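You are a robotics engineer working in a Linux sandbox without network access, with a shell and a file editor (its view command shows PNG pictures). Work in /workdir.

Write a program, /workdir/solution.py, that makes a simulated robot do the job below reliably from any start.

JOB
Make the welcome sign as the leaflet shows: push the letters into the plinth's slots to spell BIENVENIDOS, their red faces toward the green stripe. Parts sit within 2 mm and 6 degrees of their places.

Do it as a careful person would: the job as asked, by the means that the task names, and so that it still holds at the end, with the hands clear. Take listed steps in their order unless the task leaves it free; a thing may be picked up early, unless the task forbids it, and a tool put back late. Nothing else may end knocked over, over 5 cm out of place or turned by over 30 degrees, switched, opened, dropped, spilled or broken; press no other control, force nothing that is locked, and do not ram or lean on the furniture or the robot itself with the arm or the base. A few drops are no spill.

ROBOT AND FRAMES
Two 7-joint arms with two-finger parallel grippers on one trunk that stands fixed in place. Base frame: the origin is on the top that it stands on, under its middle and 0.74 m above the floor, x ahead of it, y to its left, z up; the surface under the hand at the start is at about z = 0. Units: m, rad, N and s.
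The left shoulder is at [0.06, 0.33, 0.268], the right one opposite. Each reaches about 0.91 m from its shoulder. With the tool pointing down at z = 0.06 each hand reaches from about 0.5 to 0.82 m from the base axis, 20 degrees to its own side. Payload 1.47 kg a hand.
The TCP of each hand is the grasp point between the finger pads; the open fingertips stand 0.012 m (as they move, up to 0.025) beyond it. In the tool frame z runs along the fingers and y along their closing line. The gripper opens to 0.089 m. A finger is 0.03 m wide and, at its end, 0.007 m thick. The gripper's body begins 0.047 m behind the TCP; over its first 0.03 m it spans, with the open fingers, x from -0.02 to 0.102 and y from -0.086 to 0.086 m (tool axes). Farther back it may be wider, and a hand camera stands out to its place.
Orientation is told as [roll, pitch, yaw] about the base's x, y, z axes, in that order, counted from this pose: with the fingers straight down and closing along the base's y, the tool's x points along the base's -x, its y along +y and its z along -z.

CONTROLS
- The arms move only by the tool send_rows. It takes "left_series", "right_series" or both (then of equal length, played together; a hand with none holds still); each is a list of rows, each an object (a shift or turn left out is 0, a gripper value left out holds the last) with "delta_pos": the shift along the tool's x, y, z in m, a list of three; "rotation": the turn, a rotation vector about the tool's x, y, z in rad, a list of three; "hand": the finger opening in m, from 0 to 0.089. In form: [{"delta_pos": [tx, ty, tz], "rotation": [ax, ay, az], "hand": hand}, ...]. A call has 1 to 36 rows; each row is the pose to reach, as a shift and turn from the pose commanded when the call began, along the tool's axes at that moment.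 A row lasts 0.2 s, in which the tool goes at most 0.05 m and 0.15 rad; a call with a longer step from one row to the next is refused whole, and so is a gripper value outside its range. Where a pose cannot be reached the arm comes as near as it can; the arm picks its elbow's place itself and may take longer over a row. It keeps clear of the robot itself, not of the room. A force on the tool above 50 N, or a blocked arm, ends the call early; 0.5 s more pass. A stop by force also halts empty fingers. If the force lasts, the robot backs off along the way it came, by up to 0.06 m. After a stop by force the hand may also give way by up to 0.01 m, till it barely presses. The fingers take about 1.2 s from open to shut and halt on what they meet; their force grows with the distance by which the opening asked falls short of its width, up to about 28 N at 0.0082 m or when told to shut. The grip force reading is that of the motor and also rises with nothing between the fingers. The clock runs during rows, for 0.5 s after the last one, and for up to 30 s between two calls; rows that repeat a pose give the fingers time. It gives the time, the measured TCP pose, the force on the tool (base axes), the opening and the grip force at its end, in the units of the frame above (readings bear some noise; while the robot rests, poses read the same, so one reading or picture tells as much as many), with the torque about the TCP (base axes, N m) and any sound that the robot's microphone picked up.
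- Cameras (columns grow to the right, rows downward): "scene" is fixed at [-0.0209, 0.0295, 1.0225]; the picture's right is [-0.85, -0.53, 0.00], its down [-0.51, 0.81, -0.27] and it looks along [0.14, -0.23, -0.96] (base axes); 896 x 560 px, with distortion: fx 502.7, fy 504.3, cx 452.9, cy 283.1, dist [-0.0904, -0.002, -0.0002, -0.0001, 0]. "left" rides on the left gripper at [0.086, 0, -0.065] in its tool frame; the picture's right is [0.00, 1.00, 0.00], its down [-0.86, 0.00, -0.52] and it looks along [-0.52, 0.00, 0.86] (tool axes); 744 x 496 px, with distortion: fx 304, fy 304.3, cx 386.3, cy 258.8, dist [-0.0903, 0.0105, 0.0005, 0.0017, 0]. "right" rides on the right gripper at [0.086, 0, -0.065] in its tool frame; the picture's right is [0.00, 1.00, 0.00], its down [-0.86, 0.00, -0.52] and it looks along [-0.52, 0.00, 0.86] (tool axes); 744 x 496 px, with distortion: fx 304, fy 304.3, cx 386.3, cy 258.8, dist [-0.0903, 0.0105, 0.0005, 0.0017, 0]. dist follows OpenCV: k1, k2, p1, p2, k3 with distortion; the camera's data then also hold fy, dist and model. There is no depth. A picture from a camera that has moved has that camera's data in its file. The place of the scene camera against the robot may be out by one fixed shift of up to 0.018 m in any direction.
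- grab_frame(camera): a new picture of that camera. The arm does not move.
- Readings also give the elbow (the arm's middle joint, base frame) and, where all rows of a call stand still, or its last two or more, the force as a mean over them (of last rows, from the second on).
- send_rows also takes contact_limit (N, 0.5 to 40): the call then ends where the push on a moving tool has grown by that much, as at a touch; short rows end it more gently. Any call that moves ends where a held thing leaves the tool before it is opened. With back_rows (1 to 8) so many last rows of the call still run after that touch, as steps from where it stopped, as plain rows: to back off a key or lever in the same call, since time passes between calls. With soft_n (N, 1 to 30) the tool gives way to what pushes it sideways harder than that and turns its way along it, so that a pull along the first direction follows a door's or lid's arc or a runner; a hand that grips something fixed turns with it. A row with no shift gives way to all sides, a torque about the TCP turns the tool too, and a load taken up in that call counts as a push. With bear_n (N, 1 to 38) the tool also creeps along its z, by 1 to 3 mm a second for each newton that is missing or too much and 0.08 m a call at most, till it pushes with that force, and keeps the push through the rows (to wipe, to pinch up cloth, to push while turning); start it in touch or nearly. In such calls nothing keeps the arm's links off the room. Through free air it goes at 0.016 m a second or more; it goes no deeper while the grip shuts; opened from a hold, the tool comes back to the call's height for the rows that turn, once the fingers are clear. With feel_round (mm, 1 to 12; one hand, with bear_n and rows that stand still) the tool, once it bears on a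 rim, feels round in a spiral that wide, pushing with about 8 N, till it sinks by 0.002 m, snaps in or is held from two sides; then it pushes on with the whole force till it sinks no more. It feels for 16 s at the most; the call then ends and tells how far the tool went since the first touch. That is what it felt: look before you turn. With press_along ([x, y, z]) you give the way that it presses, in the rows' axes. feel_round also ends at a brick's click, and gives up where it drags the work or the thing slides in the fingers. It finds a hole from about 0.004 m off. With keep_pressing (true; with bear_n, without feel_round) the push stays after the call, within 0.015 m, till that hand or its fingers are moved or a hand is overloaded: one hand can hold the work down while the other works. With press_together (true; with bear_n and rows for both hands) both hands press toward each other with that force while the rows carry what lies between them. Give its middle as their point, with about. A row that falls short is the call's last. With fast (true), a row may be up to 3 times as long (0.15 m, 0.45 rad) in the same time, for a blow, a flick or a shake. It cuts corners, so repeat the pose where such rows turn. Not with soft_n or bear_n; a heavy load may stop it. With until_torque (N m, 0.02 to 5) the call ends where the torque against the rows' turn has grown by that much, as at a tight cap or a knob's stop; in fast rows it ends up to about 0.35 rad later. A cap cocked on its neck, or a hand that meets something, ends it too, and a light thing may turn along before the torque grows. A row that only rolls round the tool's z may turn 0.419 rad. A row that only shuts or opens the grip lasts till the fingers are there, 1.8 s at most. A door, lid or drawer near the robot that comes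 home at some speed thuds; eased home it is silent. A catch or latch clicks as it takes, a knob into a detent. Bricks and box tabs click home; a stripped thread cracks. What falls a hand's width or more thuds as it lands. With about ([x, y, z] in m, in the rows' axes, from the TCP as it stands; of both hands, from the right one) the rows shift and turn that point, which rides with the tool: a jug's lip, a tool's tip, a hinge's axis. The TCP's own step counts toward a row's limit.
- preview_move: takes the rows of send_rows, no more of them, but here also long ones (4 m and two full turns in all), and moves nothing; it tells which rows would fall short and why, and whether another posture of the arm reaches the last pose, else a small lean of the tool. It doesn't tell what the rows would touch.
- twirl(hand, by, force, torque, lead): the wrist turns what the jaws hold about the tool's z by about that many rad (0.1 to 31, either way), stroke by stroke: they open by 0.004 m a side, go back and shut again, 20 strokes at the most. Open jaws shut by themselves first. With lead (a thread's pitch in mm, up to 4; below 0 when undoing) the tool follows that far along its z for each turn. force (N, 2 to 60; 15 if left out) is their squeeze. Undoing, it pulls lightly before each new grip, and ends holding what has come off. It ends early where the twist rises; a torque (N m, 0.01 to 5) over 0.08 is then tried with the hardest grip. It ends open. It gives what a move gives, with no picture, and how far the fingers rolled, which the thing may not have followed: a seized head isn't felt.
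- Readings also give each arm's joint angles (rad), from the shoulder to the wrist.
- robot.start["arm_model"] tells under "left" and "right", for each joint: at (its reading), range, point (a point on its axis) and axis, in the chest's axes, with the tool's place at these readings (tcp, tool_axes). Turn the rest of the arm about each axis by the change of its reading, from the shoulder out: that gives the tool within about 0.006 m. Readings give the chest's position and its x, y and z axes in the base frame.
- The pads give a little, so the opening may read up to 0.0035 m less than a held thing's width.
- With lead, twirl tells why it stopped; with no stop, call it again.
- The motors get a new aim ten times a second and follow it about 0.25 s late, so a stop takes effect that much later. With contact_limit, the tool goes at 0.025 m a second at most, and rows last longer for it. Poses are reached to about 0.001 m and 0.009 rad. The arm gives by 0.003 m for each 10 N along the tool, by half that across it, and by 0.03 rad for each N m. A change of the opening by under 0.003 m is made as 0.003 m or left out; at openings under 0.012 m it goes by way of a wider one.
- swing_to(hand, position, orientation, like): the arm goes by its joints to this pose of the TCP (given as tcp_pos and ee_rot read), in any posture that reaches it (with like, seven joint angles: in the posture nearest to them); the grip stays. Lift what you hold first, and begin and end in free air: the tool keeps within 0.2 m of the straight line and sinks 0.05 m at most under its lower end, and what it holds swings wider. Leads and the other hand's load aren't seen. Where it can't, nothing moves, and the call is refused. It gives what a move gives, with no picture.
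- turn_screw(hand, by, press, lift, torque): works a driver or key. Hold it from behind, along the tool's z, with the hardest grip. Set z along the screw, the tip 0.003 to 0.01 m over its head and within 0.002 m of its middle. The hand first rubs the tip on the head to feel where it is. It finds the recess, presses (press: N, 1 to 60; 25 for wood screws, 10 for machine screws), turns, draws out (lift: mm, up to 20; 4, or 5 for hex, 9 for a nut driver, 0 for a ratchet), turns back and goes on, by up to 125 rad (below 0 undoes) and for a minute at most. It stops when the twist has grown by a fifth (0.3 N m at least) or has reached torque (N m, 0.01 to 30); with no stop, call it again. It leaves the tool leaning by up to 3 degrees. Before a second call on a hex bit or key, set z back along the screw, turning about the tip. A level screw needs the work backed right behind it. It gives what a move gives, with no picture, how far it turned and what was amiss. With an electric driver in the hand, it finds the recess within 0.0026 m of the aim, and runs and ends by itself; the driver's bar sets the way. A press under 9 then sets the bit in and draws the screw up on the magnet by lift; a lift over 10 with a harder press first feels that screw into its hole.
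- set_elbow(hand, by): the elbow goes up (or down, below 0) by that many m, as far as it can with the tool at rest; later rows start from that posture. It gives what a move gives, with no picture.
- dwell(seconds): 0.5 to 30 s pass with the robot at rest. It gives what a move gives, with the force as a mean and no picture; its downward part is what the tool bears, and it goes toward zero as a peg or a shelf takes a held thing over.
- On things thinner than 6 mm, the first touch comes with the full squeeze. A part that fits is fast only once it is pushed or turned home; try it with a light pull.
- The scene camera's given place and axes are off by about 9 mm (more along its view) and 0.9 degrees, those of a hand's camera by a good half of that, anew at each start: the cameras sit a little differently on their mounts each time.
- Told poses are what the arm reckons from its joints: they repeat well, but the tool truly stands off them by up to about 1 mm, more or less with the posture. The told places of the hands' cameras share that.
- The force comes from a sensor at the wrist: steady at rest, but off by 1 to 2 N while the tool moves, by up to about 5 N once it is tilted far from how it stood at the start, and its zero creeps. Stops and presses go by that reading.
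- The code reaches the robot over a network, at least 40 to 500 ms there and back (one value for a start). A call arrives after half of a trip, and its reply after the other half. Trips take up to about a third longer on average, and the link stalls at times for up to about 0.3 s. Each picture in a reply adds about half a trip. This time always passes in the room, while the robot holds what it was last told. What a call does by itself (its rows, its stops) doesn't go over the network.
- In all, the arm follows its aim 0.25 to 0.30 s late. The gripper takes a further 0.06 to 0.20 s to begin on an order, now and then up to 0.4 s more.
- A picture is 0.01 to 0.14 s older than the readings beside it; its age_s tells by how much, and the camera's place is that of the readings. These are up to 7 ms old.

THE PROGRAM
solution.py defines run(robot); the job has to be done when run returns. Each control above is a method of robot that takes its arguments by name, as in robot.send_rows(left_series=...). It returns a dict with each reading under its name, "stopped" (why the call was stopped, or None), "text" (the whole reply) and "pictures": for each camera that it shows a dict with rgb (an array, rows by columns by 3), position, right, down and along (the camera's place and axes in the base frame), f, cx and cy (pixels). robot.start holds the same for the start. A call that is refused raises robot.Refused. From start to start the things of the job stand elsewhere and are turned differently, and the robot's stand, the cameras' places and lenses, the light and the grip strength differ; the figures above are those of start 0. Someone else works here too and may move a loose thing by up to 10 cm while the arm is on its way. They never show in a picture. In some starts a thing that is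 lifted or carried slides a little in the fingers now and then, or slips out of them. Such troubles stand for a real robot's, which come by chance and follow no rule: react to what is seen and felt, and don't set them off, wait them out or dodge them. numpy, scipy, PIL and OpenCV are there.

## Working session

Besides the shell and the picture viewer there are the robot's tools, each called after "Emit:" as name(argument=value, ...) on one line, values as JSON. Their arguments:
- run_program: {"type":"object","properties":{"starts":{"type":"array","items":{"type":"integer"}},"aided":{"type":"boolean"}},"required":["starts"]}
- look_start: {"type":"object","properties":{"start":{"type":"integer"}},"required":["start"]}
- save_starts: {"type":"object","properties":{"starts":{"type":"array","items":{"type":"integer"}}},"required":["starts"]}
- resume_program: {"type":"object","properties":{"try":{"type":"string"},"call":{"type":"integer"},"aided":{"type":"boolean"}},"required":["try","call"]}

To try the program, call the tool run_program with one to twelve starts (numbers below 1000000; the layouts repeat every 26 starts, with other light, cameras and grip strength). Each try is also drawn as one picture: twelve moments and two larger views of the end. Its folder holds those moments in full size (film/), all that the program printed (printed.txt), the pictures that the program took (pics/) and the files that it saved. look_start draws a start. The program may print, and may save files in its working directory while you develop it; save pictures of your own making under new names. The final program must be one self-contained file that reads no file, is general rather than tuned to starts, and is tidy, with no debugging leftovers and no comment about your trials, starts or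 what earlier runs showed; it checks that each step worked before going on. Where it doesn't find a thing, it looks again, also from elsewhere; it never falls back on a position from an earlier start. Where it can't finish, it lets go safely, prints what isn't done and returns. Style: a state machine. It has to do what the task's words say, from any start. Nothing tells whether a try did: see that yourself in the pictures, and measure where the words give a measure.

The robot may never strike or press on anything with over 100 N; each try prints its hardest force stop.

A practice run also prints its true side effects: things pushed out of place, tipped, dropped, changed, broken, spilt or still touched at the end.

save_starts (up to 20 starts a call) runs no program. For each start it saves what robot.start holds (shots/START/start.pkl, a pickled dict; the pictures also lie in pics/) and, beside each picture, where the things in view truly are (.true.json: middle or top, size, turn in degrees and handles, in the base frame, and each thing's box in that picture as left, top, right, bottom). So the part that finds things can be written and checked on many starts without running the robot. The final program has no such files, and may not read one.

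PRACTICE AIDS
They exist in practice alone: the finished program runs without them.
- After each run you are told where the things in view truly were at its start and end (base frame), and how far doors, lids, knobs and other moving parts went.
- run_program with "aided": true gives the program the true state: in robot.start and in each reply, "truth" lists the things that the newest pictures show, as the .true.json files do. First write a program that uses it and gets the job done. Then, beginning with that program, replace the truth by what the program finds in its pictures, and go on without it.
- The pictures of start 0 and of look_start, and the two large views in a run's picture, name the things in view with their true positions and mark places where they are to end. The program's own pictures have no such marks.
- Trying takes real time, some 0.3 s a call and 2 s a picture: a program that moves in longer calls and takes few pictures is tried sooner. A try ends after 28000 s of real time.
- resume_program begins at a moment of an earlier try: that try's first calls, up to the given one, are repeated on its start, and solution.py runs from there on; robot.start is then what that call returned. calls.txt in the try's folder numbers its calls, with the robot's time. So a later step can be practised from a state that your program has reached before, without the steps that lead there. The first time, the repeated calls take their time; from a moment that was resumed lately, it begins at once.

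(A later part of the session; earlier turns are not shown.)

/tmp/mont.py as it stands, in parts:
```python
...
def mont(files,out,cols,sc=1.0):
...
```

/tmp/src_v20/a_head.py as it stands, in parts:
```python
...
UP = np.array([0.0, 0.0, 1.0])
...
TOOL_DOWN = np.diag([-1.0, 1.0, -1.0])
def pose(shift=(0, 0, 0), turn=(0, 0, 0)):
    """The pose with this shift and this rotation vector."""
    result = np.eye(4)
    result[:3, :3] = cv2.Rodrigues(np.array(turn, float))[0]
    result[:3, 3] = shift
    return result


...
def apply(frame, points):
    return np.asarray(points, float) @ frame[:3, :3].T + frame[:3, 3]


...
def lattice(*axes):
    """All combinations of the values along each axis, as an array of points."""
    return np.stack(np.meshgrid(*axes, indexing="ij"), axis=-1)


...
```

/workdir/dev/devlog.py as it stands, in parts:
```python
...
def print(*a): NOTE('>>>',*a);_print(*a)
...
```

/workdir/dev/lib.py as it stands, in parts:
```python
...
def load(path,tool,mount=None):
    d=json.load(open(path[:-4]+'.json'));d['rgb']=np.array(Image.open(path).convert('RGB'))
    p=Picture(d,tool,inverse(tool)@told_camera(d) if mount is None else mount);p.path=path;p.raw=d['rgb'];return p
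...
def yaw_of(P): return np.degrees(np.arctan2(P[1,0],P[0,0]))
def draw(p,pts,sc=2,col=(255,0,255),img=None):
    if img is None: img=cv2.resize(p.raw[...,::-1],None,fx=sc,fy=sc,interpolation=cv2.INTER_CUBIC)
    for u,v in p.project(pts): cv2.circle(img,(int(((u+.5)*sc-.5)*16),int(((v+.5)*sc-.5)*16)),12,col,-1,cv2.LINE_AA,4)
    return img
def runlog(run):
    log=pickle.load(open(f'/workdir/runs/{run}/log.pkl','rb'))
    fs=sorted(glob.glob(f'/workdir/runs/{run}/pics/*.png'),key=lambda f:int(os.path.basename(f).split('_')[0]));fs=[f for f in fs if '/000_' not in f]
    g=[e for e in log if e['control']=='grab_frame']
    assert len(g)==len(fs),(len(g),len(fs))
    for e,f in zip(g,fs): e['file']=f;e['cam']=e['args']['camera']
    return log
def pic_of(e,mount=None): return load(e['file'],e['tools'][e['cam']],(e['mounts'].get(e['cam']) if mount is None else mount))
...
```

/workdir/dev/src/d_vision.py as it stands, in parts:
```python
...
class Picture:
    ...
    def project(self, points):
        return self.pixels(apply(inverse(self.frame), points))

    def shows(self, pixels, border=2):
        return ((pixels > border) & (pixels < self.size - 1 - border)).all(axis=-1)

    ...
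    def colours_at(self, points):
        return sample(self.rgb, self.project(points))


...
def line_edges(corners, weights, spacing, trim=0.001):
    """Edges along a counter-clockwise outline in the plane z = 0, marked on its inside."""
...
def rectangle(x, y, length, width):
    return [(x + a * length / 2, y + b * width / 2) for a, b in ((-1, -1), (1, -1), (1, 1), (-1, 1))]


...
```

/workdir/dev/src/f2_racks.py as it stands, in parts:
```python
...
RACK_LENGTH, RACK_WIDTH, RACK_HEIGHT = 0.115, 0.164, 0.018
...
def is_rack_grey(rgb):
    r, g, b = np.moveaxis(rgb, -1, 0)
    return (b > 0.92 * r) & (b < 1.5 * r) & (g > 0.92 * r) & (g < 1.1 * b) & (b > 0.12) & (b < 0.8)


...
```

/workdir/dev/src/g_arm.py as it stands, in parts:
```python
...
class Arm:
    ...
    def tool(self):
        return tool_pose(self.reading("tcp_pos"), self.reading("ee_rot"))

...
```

```bash
cd /workdir/runs/022_start112; sed -n 42,126p notes.txt | cut -c1-200; cat > /tmp/a1.py <<'E'
exec(open('/workdir/dev/lib.py').read())
log=runlog('022_start112')
g=[e for e in log if e['control']=='grab_frame' and 50<e['n']<115]
print([(e['n'],e['cam']) for e in g])
mont([e['file'] for e in g][:6],'/workdir/dev/m1.png',3,0.8)
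E
python3 /tmp/a1.py
```

```text
== TAKE_STOCK
   #42 89.1 swing l [247.8 29.8 200.2] [-5.7 -2.7 112.6] F[0.2, -0.1, 0.0] g29.6 q[0.7,-0.4,0.3,2.5,0.0,1.1,-0.2]  
   #43 91.6 swing l [126.5 149.7 249.0] [-0.2 -10.2 0.1] F[0.4, -0.3, 0.1] g29.6 q[1.7,-1.1,-0.2,2.8,-0.3,1.5,-1.5]  
   #45 pic left
   #46 95.4 swing l [136.9 180.6 205.1] [-0.1 -20.1 -0.2] F[-0.1, -0.2, -0.1] g29.6 q[1.8,-1.4,-0.1,3.0,-0.5,1.6,-1.4]  
   #48 pic left
   #49 98.5 swing l [80.2 179.9 197.6] [-0.1 -30.2 -0.2] F[0.2, 0.0, 0.2] g29.6 q[1.8,-1.2,0.3,3.0,-0.2,1.5,-1.2]  
   #51 pic left
fit_rack 100 105 96 [ 0.0001  0.0093 -0.0022]
rack [0.1753 0.1799] V 0.96 0.31 I 0.95 0.48 O 0.90 0.03 S 0.92 0.15 N 0.90 0.25 E 0.87 0.21
   #52 102.7 swing l [149.8 207.5 229.6] [-5.8 1.4 96.3] F[0.1, -0.2, -0.2] g29.6 q[0.7,-1.4,0.2,2.9,0.1,1.6,-0.7]  
   #53 106.0 swing l [94.8 582.7 331.9] [-1.8 1.5 -79.4] F[0.4, 0.0, 0.2] g29.6 q[-1.3,-0.8,-0.1,2.4,-0.1,1.5,0.4]  
   #54 108.4 swing l [-186.2 575.8 284.6] [-15.6 34.5 -5.0] F[0.4, -0.1, 0.6] g29.6 q[-2.4,-0.6,0.3,2.5,-0.5,1.1,1.3]  
   #55 109.9 swing l [-237.0 662.2 279.5] [-0.5 -0.2 -2.4] F[0.3, -0.2, 0.1] g29.6 q[-2.3,-0.1,0.0,2.0,-0.0,1.2,0.8]  
   #56 113.2 swing r [126.0 -500.0 250.6] [-0.2 -10.1 0.0] F[-0.2, 0.1, -0.4] g29.6 q[-1.6,-1.2,0.1,2.8,0.3,1.5,1.6]  
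   #58 pic right
   #59 119.3 swing r [245.4 -271.3 210.6] [0.3 1.6 -125.9] F[-0.1, 0.2, -0.1] g29.6 q[0.3,-1.1,-0.0,2.9,-0.0,1.4,-0.6]  
   #60 121.7 swing r [126.7 -200.4 250.1] [0.1 -10.1 -0.1] F[-0.1, 0.3, -0.2] g29.6 q[1.6,-1.4,-0.1,2.8,-0.3,1.7,-1.6]  
   #62 pic right
   #63 126.6 swing r [255.1 -236.5 197.0] [0.5 -1.6 -106.1] F[-0.4, -0.1, 0.3] g29.6 q[0.6,-0.9,-0.1,2.8,-0.1,1.3,-0.7]  
   #64 129.8 swing r [149.8 -500.1 254.7] [-9.0 -3.4 92.8] F[-0.2, 0.1, -0.5] g29.6 q[-1.4,-1.1,0.1,2.7,0.2,1.5,0.2]  
   #65 132.7 swing r [-370.9 -561.0 329.2] [5.9 12.8 -1.9] F[-0.1, 0.1, 0.1] g29.6 q[-2.2,-0.1,-0.3,1.9,-0.3,1.2,0.7]  
   #66 133.9 swing r [-234.2 -664.3 279.4] [0.6 0.0 2.6] F[-0.4, 0.0, -0.3] g29.6 q[-2.2,-0.1,-0.1,2.0,-0.0,1.2,0.8]  
   #67 135.7 swing l [-87.4 617.1 323.5] [-0.1 0.1 -1.2] F[0.2, 0.0, 0.1] g29.6 q[-2.0,-0.5,-0.0,2.3,-0.0,1.4,1.1]  
   #68 138.3 swing l [209.1 529.6 758.6] [28.7 72.9 -44.0] F[0.2, -0.4, 0.8] g29.6 q[-1.3,-0.8,0.5,1.6,-0.7,1.4,1.0]  
   #69 140.3 swing l [267.7 494.8 286.2] [-12.2 -29.3 -91.1] F[0.2, -0.3, 0.3] g29.6 q[-1.2,-0.3,0.3,2.2,0.2,1.8,0.6]  
   #70 143.7 swing l [272.8 191.1 255.0] [-2.4 -4.6 122.9] F[0.1, 0.2, 0.3] g29.6 q[-0.3,-1.0,0.7,2.5,0.4,1.5,-0.9]  
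   #71 145.8 swing l [125.7 -100.6 249.6] [-0.2 -10.1 -0.3] F[0.1, -0.1, -0.1] g29.6 q[0.4,-0.3,1.1,2.1,0.1,1.1,-1.8]  
   #73 pic left
   #74 152.1 swing l [290.7 144.7 211.9] [-1.5 -0.4 138.0] F[0.2, -0.1, 0.0] g29.6 q[-0.1,-0.8,0.7,2.6,0.5,1.2,-0.5]  
   #75 155.3 swing l [22.0 572.8 387.1] [-4.5 25.2 2.3] F[0.4, 0.1, -0.1] g29.6 q[-1.8,-0.7,0.3,2.2,-0.2,1.7,1.6]  
   #76 157.2 swing l [-238.3 662.2 279.0] [-0.4 -0.3 -2.5] F[0.5, -0.3, -0.3] g29.6 q[-2.2,-0.1,-0.1,2.0,-0.0,1.2,0.8]  
   #77 159.8 swing r [-50.3 -628.6 231.1] [4.8 1.7 -0.4] F[-0.3, 0.2, -0.4] g29.6 q[-2.3,-0.5,0.3,2.5,0.1,1.2,1.1]  
   #78 161.2 swing r [126.6 -649.9 250.8] [-0.1 -9.6 -0.1] F[-0.5, 0.0, -0.2] g29.6 q[-2.0,-0.6,0.4,2.5,0.4,1.3,1.4]  
   #80 pic right
   #81 166.1 swing r [145.5 -511.1 205.3] [-0.1 -20.0 90.2] F[-0.1, 0.1, -0.1] g29.6 q[-1.3,-0.7,0.0,2.7,0.1,1.5,0.3]  
   #83 pic right
   #84 169.7 swing r [146.2 -548.5 203.8] [-0.1 -23.1 90.1] F[0.2, 0.4, -0.5] g29.6 q[-1.3,-0.5,0.0,2.5,0.1,1.5,0.2]  
   #86 pic right
fit_rack 2 37 37 [ 0.0044 -0.0036 -0.0059]
   #87 173.0 swing r [49.5 -558.3 263.8] [-9.2 -25.7 65.1] F[-0.2, 0.0, -0.5] g29.6 q[-1.6,-0.5,-0.2,2.4,0.2,1.6,0.2]  
   #88 175.5 swing r [-236.4 -663.5 279.4] [0.2 -0.2 2.5] F[-0.3, 0.3, -0.4] g29.6 q[-2.2,-0.1,-0.1,2.0,-0.0,1.2,0.8]  
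   #89 178.3 swing l [-98.5 513.3 716.4] [11.0 42.4 -22.8] F[0.3, -0.3, 0.5] g29.6 q[-2.1,-0.7,0.0,1.3,-0.3,1.7,0.5]  
   #90 181.8 swing l [262.4 319.9 254.3] [-7.4 3.3 94.9] F[0.1, 0.3, 0.0] g29.6 q[0.2,-1.2,-0.1,2.8,-0.1,1.4,-1.3]  
   #91 184.4 swing l [126.8 150.4 249.7] [-0.1 -9.9 0.0] F[0.3, 0.2, -0.1] g29.6 q[0.9,-1.2,0.3,2.8,0.2,1.5,-2.1]  
   #93 pic left
   #94 189.1 swing l [141.0 180.1 204.6] [0.0 -20.1 0.1] F[0.1, 0.0, -0.1] g29.6 q[1.8,-1.3,-0.1,3.0,-0.5,1.6,-1.4]  
   #96 pic left
   #97 192.2 swing l [84.7 180.6 197.9] [-0.1 -30.1 0.3] F[0.5, 0.1, 0.0] g29.6 q[1.8,-1.2,0.3,3.0,-0.2,1.5,-1.2]  
   #99 pic left
   #100 196.6 swing l [199.6 180.0 205.0] [-0.2 -20.1 -179.8] F[0.4, 0.0, 0.2] g29.6 q[0.3,-0.7,0.3,2.7,0.3,1.5,0.4]  
   #102 pic left
fit_rack 133 107 96 117 [-0.0001  0.0051 -0.0004]
rack [0.1751 0.1801] V 0.96 0.31 I 0.94 0.49 O 0.90 0.03 S 0.92 0.15 N 0.90 0.25 E 0.87 0.21
   #103 200.8 swing l [291.0 279.0 241.4] [0.7 -2.0 -121.3] F[0.4, 0.0, 0.1] g29.6 q[-0.7,-1.1,0.6,2.6,0.6,1.6,0.6]  
   #104 203.8 swing l [-64.3 632.0 488.5] [21.2 -3.5 14.3] F[0.2, -0.1, 0.2] g29.6 q[-2.4,-0.7,0.2,2.0,0.3,1.5,1.2]  
   #105 205.3 swing l [-237.3 662.4 279.8] [-0.3 -0.7 -2.5] F[0.4, 0.1, 0.0] g29.6 q[-2.3,-0.1,0.0,2.0,0.0,1.3,0.8]  
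   #106 208.7 swing r [126.4 -500.2 250.0] [0.0 -9.9 0.1] F[-0.1, 0.1, -0.4] g29.6 q[-1.6,-1.2,0.1,2.8,0.3,1.5,1.6]  
   #108 pic right
   #109 216.5 swing r [167.2 -129.4 199.5] [-0.3 -0.4 -15.9] F[-0.2, 0.1, -0.4] g29.6 q[1.1,-0.9,0.0,2.8,-0.0,1.2,-1.8]  
   #110 218.0 swing r [127.0 -200.3 250.4] [0.3 -9.9 0.1] F[-0.2, 0.1, -0.6] g29.6 q[1.6,-1.4,-0.1,2.8,-0.3,1.7,-1.6]  
   #112 pic right
   #113 224.4 swing r [227.4 -461.1 227.6] [-0.6 0.3 124.9] F[-0.1, 0.2, -0.3] g29.6 q[-0.6,-1.0,-0.0,2.8,-0.0,1.3,0.3]  
   #114 227.0 swing r [149.8 -509.8 220.4] [-1.5 2.4 68.2] F[-0.4, 0.4, 0.0] g29.6 q[-2.1,-1.4,0.6,2.8,0.7,1.7,0.1]  
   #115 229.5 swing r [-238.7 -662.1 279.5] [0.4 -0.5 2.2] F[0.1, 1.0, -0.1] g29.6 q[-2.3,-0.1,-0.0,2.0,-0.0,1.3,0.8]  
   #116 232.3 swing l [-32.3 632.6 605.5] [7.9 44.4 -26.0] F[0.1, -0.2, 0.6] g29.6 q[-2.3,-0.8,0.4,1.8,-0.1,1.4,0.7]  
   #117 236.2 swing l [291.1 305.4 227.9] [-0.9 1.9 139.5] F[0.5, -0.1, -0.2] g29.6 q[-0.4,-1.0,0.4,2.7,0.4,1.4,-1.0]  
   #118 238.9 swing l [127.5 -99.6 249.7] [0.1 -9.9 0.1] F[0.1, 0.1, -0.2] g29.6 q[0.4,-0.3,1.0,2.1,0.1,1.1,-1.8]  
   #120 pic left
   #121 244.5 swing l [291.2 259.5 233.9] [-3.2 -1.9 104.9] F[0.0, 0.3, 0.0] g29.6 q[-0.2,-1.0,0.5,2.7,0.3,1.3,-1.4]  
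   #122 246.9 swing l [193.8 513.2 424.8] [5.7 -35.9 -123.5] F[0.4, -0.1, 0.2] g29.6 q[-1.4,-0.3,0.3,1.8,0.1,2.3,-0.1]  
   #123 256.1 swing l [-172.4 410.8 641.1] [21.6 46.4 25.4] F[0.3, 0.0, 0.8] g29.6 q[-2.1,-0.4,-0.0,1.2,2.5,-1.7,-2.2]  
   #124 261.6 swing l [-236.8 662.5 279.7] [-0.2 -0.2 -2.4] F[0.1, 0.1, 0.0] g29.6 q[-2.3,-0.1,-0.0,2.0,-0.0,1.2,0.8]  
   #125 263.8 swing r [43.3 -540.9 218.4] [30.6 -17.9 -30.8] F[-0.4, 0.0, -0.6] g29.6 q[-2.5,-0.5,0.4,2.5,0.4,1.7,1.3]  
   #126 265.4 swing r [127.0 -650.3 249.6] [0.0 -9.9 -0.1] F[-0.5, 0.2, -0.3] g29.6 q[-2.0,-0.6,0.4,2.5,0.4,1.3,1.4]  
   #128 pic right
   #129 270.3 swing r [145.5 -510.1 205.0] [0.0 -20.0 90.0] F[-0.1, 0.2, -0.3] g29.6 q[-1.3,-0.7,0.1,2.7,0.1,1.5,0.3]  
   #131 pic right
   #132 273.2 swing r [145.4 -548.5 203.0] [0.3 -22.9 89.8] F[-0.1, 0.3, -0.3] g29.6 q[-1.3,-0.5,-0.0,2.5,0.1,1.5,0.2]  
   #134 pic right
   #135 277.8 swing r [154.3 -454.0 205.0] [-0.1 -19.9 -107.2] F[-0.4, 0.2, 0.3] g29.6 q[-0.2,-1.5,-0.1,3.0,-0.4,1.6,-1.5]  
   #137 pic right
fit_rack 33 65 68 34 [ 0.0045  0.0161 -0.0043]
rack [ 0.1505 -0.4659] E 0.39 0.10 E 0.45 0.10 I 0.27 0.08 E 0.36 0.08 I 0.22 0.01 I 0.14 0.06
>>> Not all letters are to be seen in the racks.
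[(51, 'left'), (58, 'right'), (62, 'right'), (73, 'left'), (80, 'right'), (83, 'right'), (86, 'right'), (93, 'left'), (96, 'left'), (99, 'left'), (102, 'left'), (108, 'right'), (112, 'right')]
```

View /workdir/dev/m1.png

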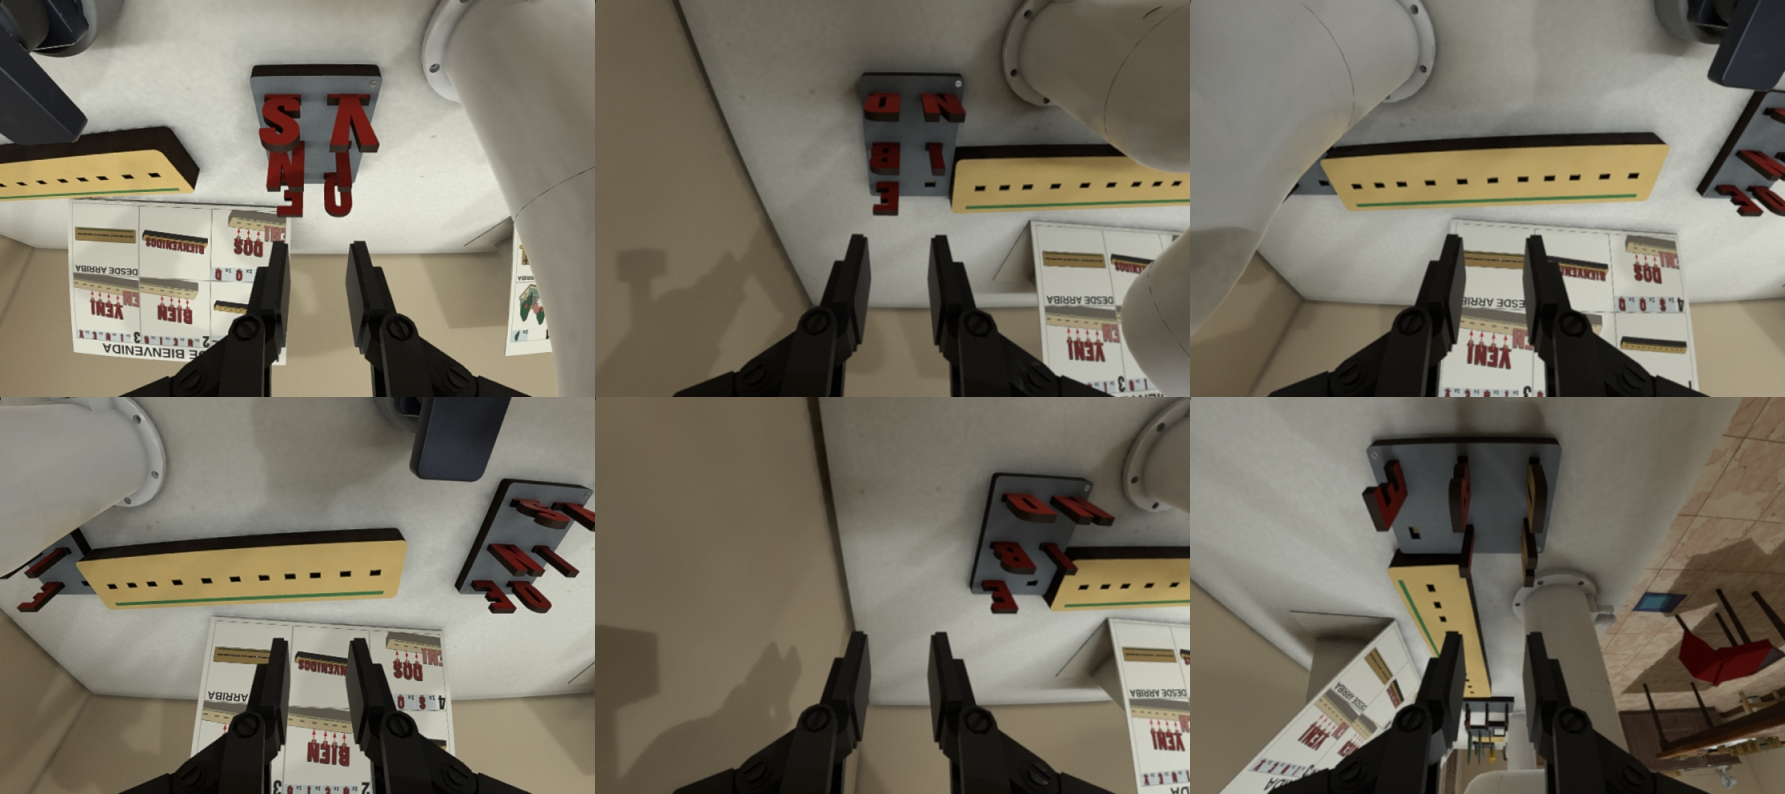

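```bash
cat > /tmp/a2.py <<'E'
exec(open('/workdir/dev/lib.py').read())
log=runlog('022_start112')
ims=[]
for n in (58,80,45):
    e=[e for e in log if e.get('n')==n][0];picture=pic_of(e)
    step=0.002
    grid = lattice(np.arange(-0.15, 0.65, step), np.arange(-0.85, 0.6, step), [RACK_HEIGHT])[:, :, 0]
    rgb = cv2.blur(picture.colours_at(grid), (2, 2))
    shade = rgb[..., 2] / np.maximum(cv2.morphologyEx(rgb[..., 2], cv2.MORPH_CLOSE, np.ones((75, 75))), 0.3)
    grey, bench = is_rack_grey(rgb) & (shade < 0.66), shade > 0.72
    blue=np.log((rgb[...,2]+.02)/(rgb[...,0]+.02))
    ims.append(np.hstack([np.clip(rgb[...,::-1]*220,0,255),np.dstack([bench*255,grey*255,grey*0]),np.dstack([np.clip(128+blue*400,0,255)]*3)]).astype(np.uint8))
    for p in [(0.175,-0.49,0.018),(0.145,-0.49,0.018),(0.175,-0.56,0.018),(0.07,-0.49,0.018),(0.175,0.18,0.018),(0.175,0.26,0.018)]: print(n,p,picture.colours_at(np.array([p])))
cv2.imwrite('/workdir/dev/m1.png',np.vstack(ims))
E
python3 /tmp/a2.py
```

```text
58 (0.175, -0.49, 0.018) [[0.3915 0.415  0.4522]]
58 (0.145, -0.49, 0.018) [[0.3443 0.358  0.3901]]
58 (0.175, -0.56, 0.018) [[0.8001 0.7964 0.8069]]
58 (0.07, -0.49, 0.018) [[0.6386 0.622  0.6108]]
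58 (0.175, 0.18, 0.018) [[0. 0. 0.]]
58 (0.175, 0.26, 0.018) [[0. 0. 0.]]
80 (0.175, -0.49, 0.018) [[0.34   0.358  0.3904]]
80 (0.145, -0.49, 0.018) [[0.2891 0.297  0.3017]]
80 (0.175, -0.56, 0.018) [[0.6225 0.6242 0.6266]]
80 (0.07, -0.49, 0.018) [[0.7298 0.7127 0.6949]]
80 (0.175, 0.18, 0.018) [[0. 0. 0.]]
80 (0.175, 0.26, 0.018) [[0. 0. 0.]]
45 (0.175, -0.49, 0.018) [[0. 0. 0.]]
45 (0.145, -0.49, 0.018) [[0. 0. 0.]]
45 (0.175, -0.56, 0.018) [[0. 0. 0.]]
45 (0.07, -0.49, 0.018) [[0. 0. 0.]]
45 (0.175, 0.18, 0.018) [[0.3227 0.3338 0.3491]]
45 (0.175, 0.26, 0.018) [[0.8202 0.8165 0.8106]]
```

View /workdir/dev/m1.png

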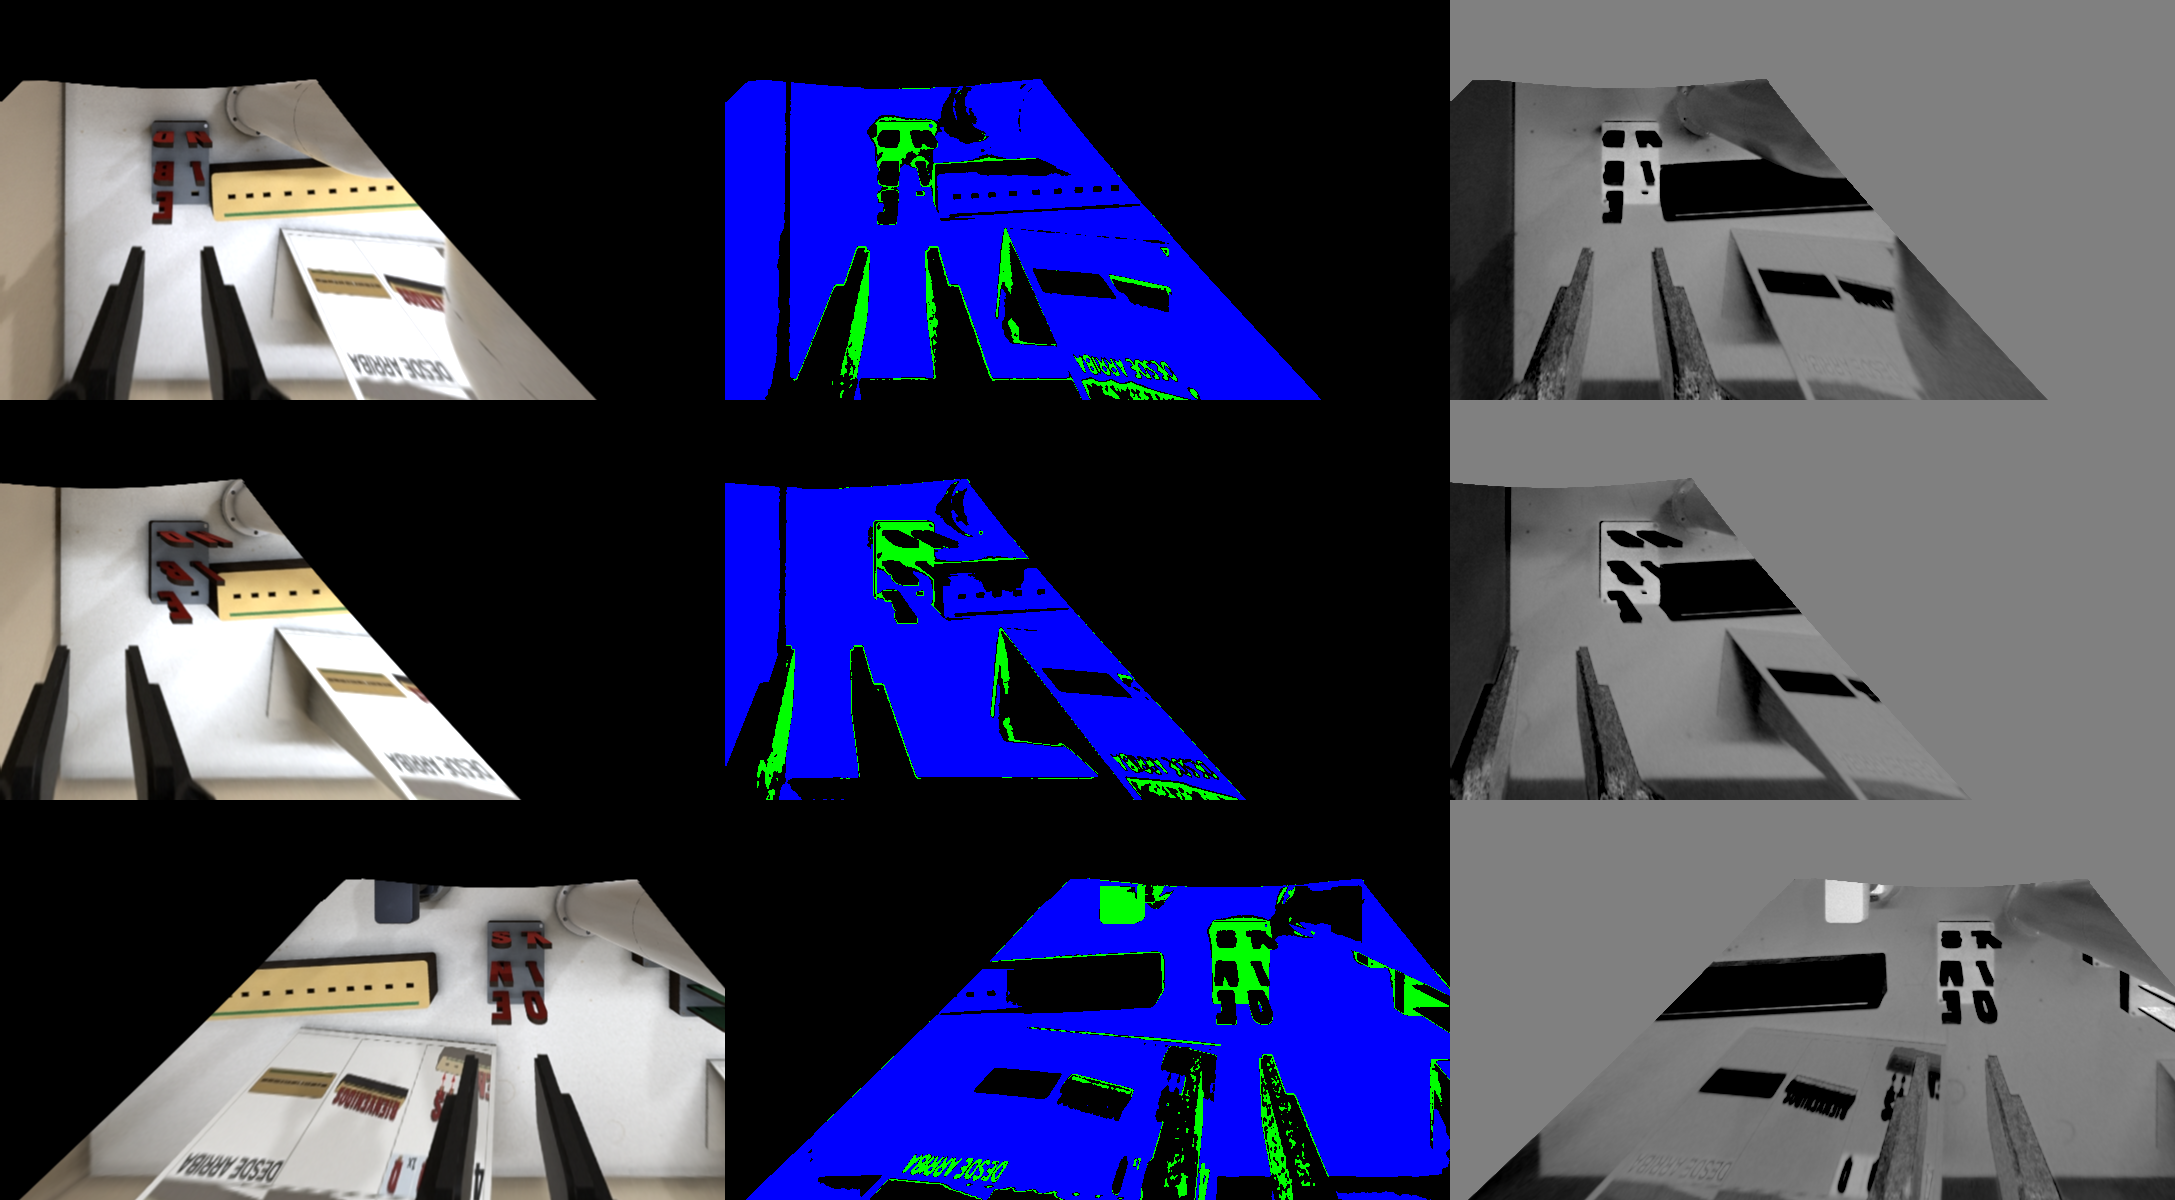

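```bash
cat > /tmp/a3.py <<'E'
exec(open('/workdir/dev/lib.py').read())
out=[]
for d in sorted(glob.glob('/workdir/runs/0[12]*/log.pkl')):
    run=d.split('/')[-2]
    try: log=[e for e in runlog(run) if 'n' in e]
    except Exception as ex: print(run,'skip',repr(ex)[:50]);continue
    k=0
    for e in log:
        if e['control']!='grab_frame' or e['cam']=='scene': continue
        T=e['tools'][e['cam']]
        ang=np.degrees(Rotation.from_matrix(T[:3,:3]@TOOL_DOWN).as_euler('xyz'))
        if abs(ang[1]+10)<1.5 and abs(ang[2])<1.5 and T[2,3]>0.2 and e['n']>30 and e['mounts'].get(e['cam']) is not None:
            out.append((run,{k:e[k] for k in('n','file','cam','tools','mounts')}));k+=1
    print(run,k,end='; ')
pickle.dump(out,open('/tmp/lookouts.pkl','wb'));print(len(out))
E
python3 /tmp/a3.py
cat > /tmp/a4.py <<'E'
exec(open('/workdir/dev/lib.py').read())
R=[pose((0.175,y,0.018),np.pi/2*UP) for y in(-0.49,0.18)]
seen=set()
for run,e in pickle.load(open('/tmp/lookouts.pkl','rb')):
    p=pic_of(e)
    for r in R:
        if not p.shows(p.project(apply(r,[(a*.06,b*.09,0) for a in(-1,1) for b in(-1,1)]))).all(): continue
        key=(run.split('start')[1],round(r[1,3],2),round(p.tool[1,3],1))
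        if key in seen: continue
        seen.add(key)
        g=lattice(np.arange(-.08,.081,.002),np.arange(-.105,.106,.002),[0]).reshape(-1,3)
        o=(abs(g[:,:2])-(RACK_LENGTH/2,RACK_WIDTH/2)).max(axis=1)
        c=p.colours_at(apply(r,g));bl=np.log((c[:,2]+.02)/(c[:,0]+.02))
        i=(o<-0.003)&(bl>-0.1);ou=(o>0.012)&(bl>-0.15)&(c[:,2]>0.3)
        print(key,'rack bl',np.percentile(bl[i],[15,50,85]).round(2),'b',np.percentile(c[i,2],[15,50,85]).round(2),' bench bl',np.percentile(bl[ou],[15,50,85]).round(2),'b',np.percentile(c[ou,2],[15,50,85]).round(2))
E
python3 /tmp/a4.py
```

```text
010_start9 0; 011_start20 0; 012_start0 0; 013_start0 0; 014_start0 2; 015_start0 0; 016_start0 0; 017_start0 2; 017_start1 2; 017_start2 7; 017_start3 2; 018_start15 3; 018_start18 2; 018_start2 2; 018_start20 2; 018_start4 2; 018_start9 2; 019_start10 2; 019_start15 2; 019_start24 2; 019_start5 2; 020_start15 2; 020_start5 2; 021_start15 2; 021_start5 2; 022_start104 2; 022_start105 2; 022_start107 2; 022_start110 2; 022_start111 2; 022_start112 11; 022_start114 2; 022_start116 2; 022_start117 2; 022_start118 2; 73
('0', np.float64(0.18), np.float64(0.1)) rack bl [-0.05 -0.    0.02] b [0.32 0.97 1.06]  bench bl [-0.01  0.01  0.02] b [0.73 0.98 1.09]
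('0', np.float64(-0.49), np.float64(-0.5)) rack bl [-0.01  0.02  0.04] b [0.57 0.95 1.11]  bench bl [-0.03  0.    0.05] b [0.46 0.82 0.98]
('0', np.float64(0.18), np.float64(0.2)) rack bl [-0.04  0.    0.01] b [0.33 0.95 1.05]  bench bl [-0.01  0.01  0.02] b [0.62 0.96 1.06]
('1', np.float64(0.18), np.float64(0.2)) rack bl [-0.05  0.    0.02] b [0.34 0.98 1.04]  bench bl [-0.01  0.01  0.02] b [0.64 0.97 1.05]
('1', np.float64(-0.49), np.float64(-0.5)) rack bl [-0.01  0.01  0.04] b [0.62 0.96 1.09]  bench bl [-0.03 -0.01  0.06] b [0.5  0.85 0.97]
('2', np.float64(0.18), np.float64(0.2)) rack bl [-0.02  0.    0.01] b [0.57 1.   1.04]  bench bl [-0.01  0.01  0.01] b [0.8  0.98 1.03]
('2', np.float64(-0.49), np.float64(-0.5)) rack bl [-0.01  0.01  0.05] b [0.58 0.94 1.03]  bench bl [-0.03 -0.01  0.05] b [0.51 0.84 0.96]
('2', np.float64(0.18), np.float64(0.1)) rack bl [-0.02  0.    0.01] b [0.55 1.   1.04]  bench bl [-0.02  0.01  0.01] b [0.81 0.97 1.03]
('3', np.float64(0.18), np.float64(0.2)) rack bl [-0.06 -0.01  0.01] b [0.35 0.93 1.05]  bench bl [-0.03  0.    0.02] b [0.63 0.95 1.07]
('3', np.float64(-0.49), np.float64(-0.5)) rack bl [-0.03  0.01  0.04] b [0.66 0.94 1.09]  bench bl [-0.05 -0.01  0.07] b [0.45 0.81 0.97]
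('15', np.float64(0.18), np.float64(0.2)) rack bl [0.06 0.1  0.12] b [0.36 0.48 0.53]  bench bl [-0.03 -0.    0.01] b [0.59 0.85 1.02]
('15', np.float64(-0.49), np.float64(-0.5)) rack bl [0.07 0.12 0.14] b [0.3  0.45 0.59]  bench bl [-0.08 -0.02  0.03] b [0.47 0.62 1.02]
('18', np.float64(0.18), np.float64(0.2)) rack bl [-0.    0.03  0.08] b [0.29 0.37 0.97]  bench bl [-0.07 -0.    0.01] b [0.56 0.81 1.01]
('18', np.float64(-0.49), np.float64(-0.5)) rack bl [-0.    0.03  0.1 ] b [0.31 0.43 1.02]  bench bl [-0.1  -0.01  0.04] b [0.47 0.96 1.16]
('20', np.float64(0.18), np.float64(0.2)) rack bl [0.04 0.08 0.12] b [0.33 0.39 0.45]  bench bl [-0.05 -0.01  0.01] b [0.69 0.82 0.97]
('20', np.float64(-0.49), np.float64(-0.5)) rack bl [0.04 0.11 0.14] b [0.34 0.42 0.53]  bench bl [-0.07 -0.03  0.03] b [0.61 0.71 0.95]
('4', np.float64(0.18), np.float64(0.2)) rack bl [0.06 0.09 0.12] b [0.31 0.38 0.48]  bench bl [-0.06 -0.01  0.01] b [0.52 0.71 1.  ]
('4', np.float64(-0.49), np.float64(-0.5)) rack bl [0.01 0.09 0.11] b [0.29 0.42 0.55]  bench bl [-0.11 -0.03  0.01] b [0.53 0.79 1.06]
('9', np.float64(0.18), np.float64(0.1)) rack bl [0.06 0.1  0.12] b [0.29 0.36 0.47]  bench bl [-0.06 -0.01  0.01] b [0.56 0.75 1.01]
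('9', np.float64(-0.49), np.float64(-0.5)) rack bl [0.06 0.13 0.15] b [0.31 0.46 0.6 ]  bench bl [-0.08  0.    0.03] b [0.53 0.76 1.07]
('10', np.float64(0.18), np.float64(0.2)) rack bl [0.05 0.09 0.12] b [0.3  0.37 0.47]  bench bl [-0.06 -0.01  0.01] b [0.56 0.71 0.98]
('10', np.float64(-0.49), np.float64(-0.5)) rack bl [0.04 0.11 0.13] b [0.3  0.43 0.56]  bench bl [-0.09 -0.01  0.03] b [0.54 0.77 1.03]
('24', np.float64(0.18), np.float64(0.2)) rack bl [0.06 0.1  0.12] b [0.29 0.38 0.5 ]  bench bl [-0.05 -0.01  0.01] b [0.51 0.75 1.02]
('24', np.float64(-0.49), np.float64(-0.5)) rack bl [0.03 0.1  0.12] b [0.27 0.41 0.54]  bench bl [-0.1  -0.03  0.01] b [0.43 0.66 1.01]
('5', np.float64(0.18), np.float64(0.2)) rack bl [0.05 0.09 0.11] b [0.31 0.37 0.47]  bench bl [-0.06 -0.01  0.01] b [0.57 0.75 0.99]
('5', np.float64(-0.49), np.float64(-0.5)) rack bl [0.03 0.1  0.12] b [0.28 0.4  0.52]  bench bl [-0.1  -0.03  0.01] b [0.53 0.72 0.93]
('5', np.float64(0.18), np.float64(0.1)) rack bl [0.05 0.09 0.11] b [0.31 0.37 0.47]  bench bl [-0.06 -0.01  0.01] b [0.57 0.74 1.  ]
('104', np.float64(0.18), np.float64(0.2)) rack bl [0.04 0.08 0.12] b [0.35 0.4  0.48]  bench bl [-0.05 -0.01  0.01] b [0.69 0.83 0.99]
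('104', np.float64(-0.49), np.float64(-0.5)) rack bl [0.03 0.12 0.14] b [0.35 0.45 0.57]  bench bl [-0.1  -0.01  0.03] b [0.61 0.74 1.07]
('105', np.float64(0.18), np.float64(0.1)) rack bl [0.06 0.1  0.13] b [0.3  0.37 0.46]  bench bl [-0.05 -0.    0.01] b [0.58 0.77 0.99]
('105', np.float64(-0.49), np.float64(-0.5)) rack bl [0.07 0.14 0.17] b [0.32 0.46 0.6 ]  bench bl [-0.07 -0.    0.04] b [0.57 0.75 1.02]
('107', np.float64(0.18), np.float64(0.2)) rack bl [0.06 0.1  0.14] b [0.34 0.4  0.49]  bench bl [-0.05 -0.01  0.02] b [0.65 0.81 1.01]
('107', np.float64(-0.49), np.float64(-0.5)) rack bl [0.04 0.12 0.14] b [0.34 0.46 0.59]  bench bl [-0.1  -0.01  0.04] b [0.64 0.86 1.09]
('110', np.float64(0.18), np.float64(0.1)) rack bl [0.04 0.08 0.11] b [0.31 0.37 0.46]  bench bl [-0.06 -0.02  0.01] b [0.58 0.75 0.99]
('110', np.float64(-0.49), np.float64(-0.5)) rack bl [0.06 0.13 0.15] b [0.33 0.45 0.58]  bench bl [-0.07 -0.01  0.04] b [0.55 0.67 1.05]
('111', np.float64(0.18), np.float64(0.2)) rack bl [0.06 0.1  0.12] b [0.28 0.38 0.49]  bench bl [-0.05 -0.01  0.01] b [0.51 0.74 1.01]
('111', np.float64(-0.49), np.float64(-0.5)) rack bl [0.05 0.12 0.15] b [0.29 0.46 0.59]  bench bl [-0.1  -0.02  0.02] b [0.49 0.73 0.97]
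('112', np.float64(0.18), np.float64(0.1)) rack bl [0.06 0.09 0.12] b [0.32 0.38 0.49]  bench bl [-0.06 -0.01  0.01] b [0.59 0.78 1.01]
('112', np.float64(-0.49), np.float64(-0.5)) rack bl [0.07 0.14 0.16] b [0.31 0.44 0.56]  bench bl [-0.08 -0.02  0.03] b [0.53 0.65 1.  ]
('112', np.float64(-0.49), np.float64(-0.2)) rack bl [-0.05  0.01  0.06] b [0.46 0.71 0.72]  bench bl [-0.02  0.    0.01] b [0.67 0.71 0.79]
('112', np.float64(-0.49), np.float64(-0.7)) rack bl [0.06 0.1  0.15] b [0.3  0.38 0.55]  bench bl [-0.05 -0.02  0.03] b [0.55 0.7  1.1 ]
('112', np.float64(0.18), np.float64(0.2)) rack bl [0.08 0.11 0.13] b [0.38 0.47 0.51]  bench bl [-0.03 -0.    0.01] b [0.63 0.85 1.  ]
('114', np.float64(0.18), np.float64(0.2)) rack bl [0.06 0.1  0.13] b [0.29 0.38 0.49]  bench bl [-0.05 -0.    0.02] b [0.55 0.74 1.02]
('114', np.float64(-0.49), np.float64(-0.5)) rack bl [0.05 0.12 0.14] b [0.29 0.45 0.59]  bench bl [-0.1  -0.01  0.03] b [0.5  0.78 1.08]
('116', np.float64(0.18), np.float64(0.2)) rack bl [0.05 0.09 0.12] b [0.32 0.38 0.49]  bench bl [-0.05 -0.01  0.01] b [0.58 0.76 1.  ]
('116', np.float64(-0.49), np.float64(-0.5)) rack bl [0.05 0.11 0.14] b [0.3  0.42 0.55]  bench bl [-0.1  -0.02  0.02] b [0.51 0.64 0.95]
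('117', np.float64(0.18), np.float64(0.2)) rack bl [0.07 0.1  0.13] b [0.33 0.4  0.5 ]  bench bl [-0.04 -0.01  0.01] b [0.62 0.79 1.01]
('117', np.float64(-0.49), np.float64(-0.5)) rack bl [0.05 0.12 0.14] b [0.29 0.42 0.55]  bench bl [-0.09 -0.02  0.01] b [0.51 0.63 0.98]
('118', np.float64(0.18), np.float64(0.2)) rack bl [0.08 0.12 0.14] b [0.3  0.41 0.52]  bench bl [-0.03  0.    0.01] b [0.53 0.78 1.01]
('118', np.float64(-0.49), np.float64(-0.5)) rack bl [0.06 0.12 0.14] b [0.27 0.42 0.55]  bench bl [-0.09 -0.01  0.01] b [0.46 0.73 1.01]
```

```bash
cd /workdir; python3 - <<'E'
import pickle,glob,json
L=pickle.load(open('/tmp/layouts.pkl','rb'))
print(type(L)); 
k=list(L)[0] if isinstance(L,dict) else 0
print(L[k])
print(sorted(int(d.split('/')[-1]) for d in glob.glob('shots/*')))
E
```

```text
<class 'dict'>
(array([[-0.27563736,  0.9612617 ,  0.        ,  0.244     ],
       [-0.9612617 , -0.27563736,  0.        , -0.181     ],
       [ 0.        ,  0.        ,  1.        ,  0.038     ],
       [ 0.        ,  0.        ,  0.        ,  1.        ]]), array([[-0.12186934,  0.99254615,  0.        ,  0.4082193 ],
       [-0.99254615, -0.12186934,  0.        , -0.10723961],
       [ 0.        ,  0.        ,  1.        ,  0.        ],
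       [ 0.        ,  0.        ,  0.        ,  1.        ]]))
[0, 1, 2, 3, 4, 5, 6, 7, 8, 9, 10, 12, 13, 14, 15, 16, 17, 18, 19, 20, 21, 22, 23, 24, 25, 26, 27, 28]
```

```bash
cd /workdir; ls shots/5 shots/5/pics; python3 - <<'E'
import pickle,glob,json
for s in range(26):
    fs=glob.glob(f'/workdir/shots/{s}/pics/*.true.json')
    out={}
    for f in fs:
        d=json.load(open(f)); T=d if isinstance(d,list) else d.get('things',d)
        for t in T:
            if 'letter' not in t['name']: out[t['name']]=(t.get('centre') or t.get('top'),t.get('turn'))
    print(s,{k:v for k,v in out.items() if 'rack' in k or 'plinth' in k or 'tray' in k})
print(T[:3])
E
```

```text
shots/5:
pics
start.pkl

shots/5/pics:
000_left.json
000_left.png
000_left.true.json
000_right.json
000_right.png
000_right.true.json
000_scene.json
000_scene.png
000_scene.true.json
0 {'sign plinth': ([0.244, -0.181, 0.019], None)}
1 {'sign plinth': ([0.241, -0.189, 0.019], None)}
2 {'sign plinth': ([0.301, -0.275, 0.019], None)}
3 {'sign plinth': ([0.26, -0.15, 0.019], None)}
4 {'sign plinth': ([0.233, -0.121, 0.019], None)}
5 {'sign plinth': ([0.217, -0.172, 0.019], None)}
6 {'sign plinth': ([0.222, -0.182, 0.019], None)}
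7 {'sign plinth': ([0.233, -0.206, 0.019], None)}
8 {'sign plinth': ([0.216, -0.208, 0.019], None)}
9 {'sign plinth': ([0.226, -0.156, 0.019], None)}
10 {'sign plinth': ([0.217, -0.147, 0.019], None)}
11 {}
12 {'sign plinth': ([0.202, -0.181, 0.019], None)}
13 {'sign plinth': ([0.203, -0.192, 0.019], None)}
14 {'sign plinth': ([0.24, -0.145, 0.019], None)}
15 {'sign plinth': ([0.206, -0.207, 0.019], None)}
16 {'sign plinth': ([0.248, -0.181, 0.019], None)}
17 {'sign plinth': ([0.221, -0.197, 0.019], None)}
18 {'sign plinth': ([0.194, -0.206, 0.019], None)}
19 {'sign plinth': ([0.211, -0.135, 0.019], None)}
20 {'sign plinth': ([0.233, -0.187, 0.019], None)}
21 {'sign plinth': ([0.219, -0.164, 0.019], None)}
22 {'sign plinth': ([0.222, -0.167, 0.019], None)}
23 {'sign plinth': ([0.222, -0.179, 0.019], None)}
24 {'sign plinth': ([0.21, -0.197, 0.019], None)}
25 {'sign plinth': ([0.255, -0.112, 0.019], None)}
[{'name': 'sign plinth', 'centre': [0.255, -0.112, 0.019], 'size': [0.445, 0.09, 0.038], 'yaw': -77.0, 'tilt': 0, 'foot_top_z': [0.0, 0.038], 'box': [54, -36, 407, 71]}, {'name': 'red letter b', 'centre': [0.175, -0.52, 0.043], 'size': [0.035, 0.009, 0.073], 'yaw': -90.0, 'tilt': 0, 'foot_top_z': [0.007, 0.08]}, {'name': 'red letter i', 'centre': [0.175, 0.21, 0.043], 'size': [0.022, 0.009, 0.073], 'yaw': -90.0, 'tilt': 0, 'foot_top_z': [0.007, 0.08]}]
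```

```bash
cat > /tmp/a5.py <<'E'
exec(open('/workdir/dev/lib.py').read())
out=[]
for d in sorted(glob.glob('/workdir/runs/0[12]*/log.pkl')):
    run=d.split('/')[-2]
    if int(run[:3])<17: continue
    try: log=[e for e in runlog(run) if 'n' in e]
    except Exception as ex: continue
    rs=[e['job'].get('racks') for e in log if e['job'].get('racks') is not None and len(e['job']['racks'])==2]
    if not rs: print(run,'no racks');continue
    racks=rs[0]
    if run=='022_start112': racks=[racks[0],pose((0.175,-0.49,0.018),-np.pi/2*UP)]
    print(run,[(r[:2,3].round(3).tolist(),round(yaw_of(r))) for r in racks])
    for e in log:
        if e['control']!='grab_frame' or e['cam']=='scene' or e['job']['filled']>0 or e['job']['hold'] is not None or e['n']<42 or e['n']>140: continue
        T=e['tools'][e['cam']]
        ang=np.degrees(Rotation.from_matrix(T[:3,:3]@TOOL_DOWN).as_euler('xyz'))
        look=abs(ang[1]+10)<1.5 and abs(ang[2])<1.5 and T[2,3]>0.2
        out.append((run,{k:e[k] for k in('n','file','cam','tools','mounts')},racks,look))
pickle.dump(out,open('/tmp/lookouts.pkl','wb'));print(len(out))
E
python3 /tmp/a5.py
```

```text
017_start0 [([0.174, 0.181], -90), ([0.175, -0.49], -90)]
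017_start1 [([0.175, 0.179], -90), ([0.175, -0.489], -90)]
017_start2 [([0.174, 0.18], -90), ([0.198, -0.491], -90)]
017_start3 [([0.174, 0.18], -90), ([0.175, -0.488], -90)]
018_start15 [([0.175, 0.179], -90), ([0.176, -0.49], -90)]
018_start18 [([0.125, 0.18], -90), ([0.125, -0.49], -90)]
018_start2 [([0.175, 0.179], -90), ([0.175, -0.49], -90)]
018_start20 [([0.175, 0.18], -90), ([0.175, -0.49], -90)]
018_start4 [([0.176, 0.18], -90), ([0.176, -0.49], -90)]
018_start9 [([0.175, 0.18], -90), ([0.176, -0.491], -90)]
019_start10 [([0.175, 0.18], -90), ([0.175, -0.489], -90)]
019_start15 [([0.175, 0.179], -90), ([0.175, -0.49], -90)]
019_start24 [([0.175, 0.18], -90), ([0.175, -0.49], -90)]
019_start5 [([0.175, 0.179], -90), ([0.176, -0.49], -90)]
020_start15 [([0.175, 0.179], -90), ([0.175, -0.49], -90)]
020_start5 [([0.175, 0.179], -90), ([0.176, -0.49], -90)]
021_start15 [([0.175, 0.179], -90), ([0.175, -0.49], -90)]
021_start5 [([0.175, 0.179], -90), ([0.176, -0.49], -90)]
022_start104 [([0.175, 0.18], -90), ([0.174, -0.49], -90)]
022_start105 [([0.176, 0.18], -90), ([0.176, -0.491], -90)]
022_start107 [([0.175, 0.18], -90), ([0.175, -0.491], -90)]
022_start110 [([0.175, 0.179], -90), ([0.174, -0.49], -90)]
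022_start111 [([0.175, 0.179], -90), ([0.175, -0.49], -90)]
022_start112 [([0.175, 0.18], -90), ([0.175, -0.49], -90)]
022_start114 [([0.175, 0.18], -90), ([0.175, -0.49], -90)]
022_start116 [([0.175, 0.179], -90), ([0.175, -0.49], -90)]
022_start117 [([0.175, 0.18], -90), ([0.175, -0.49], -90)]
022_start118 [([0.175, 0.18], -90), ([0.175, -0.49], -90)]
224
```

```bash
cat > /tmp/a6.py <<'E'
exec(open('/workdir/dev/lib.py').read())
S=pickle.load(open('/tmp/lookouts.pkl','rb'))
ims=[]
for run,e,racks,look in S:
    if look and run in('017_start0','017_start2','018_start18') and len(ims)<9:
        p=pic_of(e);pts=np.vstack([apply(r,line_edges(rectangle(0,0,RACK_LENGTH,RACK_WIDTH),(0,0,1),0.01).points) for r in racks])
        im=draw(p,pts,1);cv2.putText(im,f"{run} {e['n']}",(10,30),0,1,(0,0,255),2);cv2.imwrite(f'/tmp/x{len(ims)}.png',im);ims.append(f'/tmp/x{len(ims)}.png')
mont(ims,'/workdir/dev/m1.png',3,0.8)
E
python3 /tmp/a6.py
```

```text
(no output)
```

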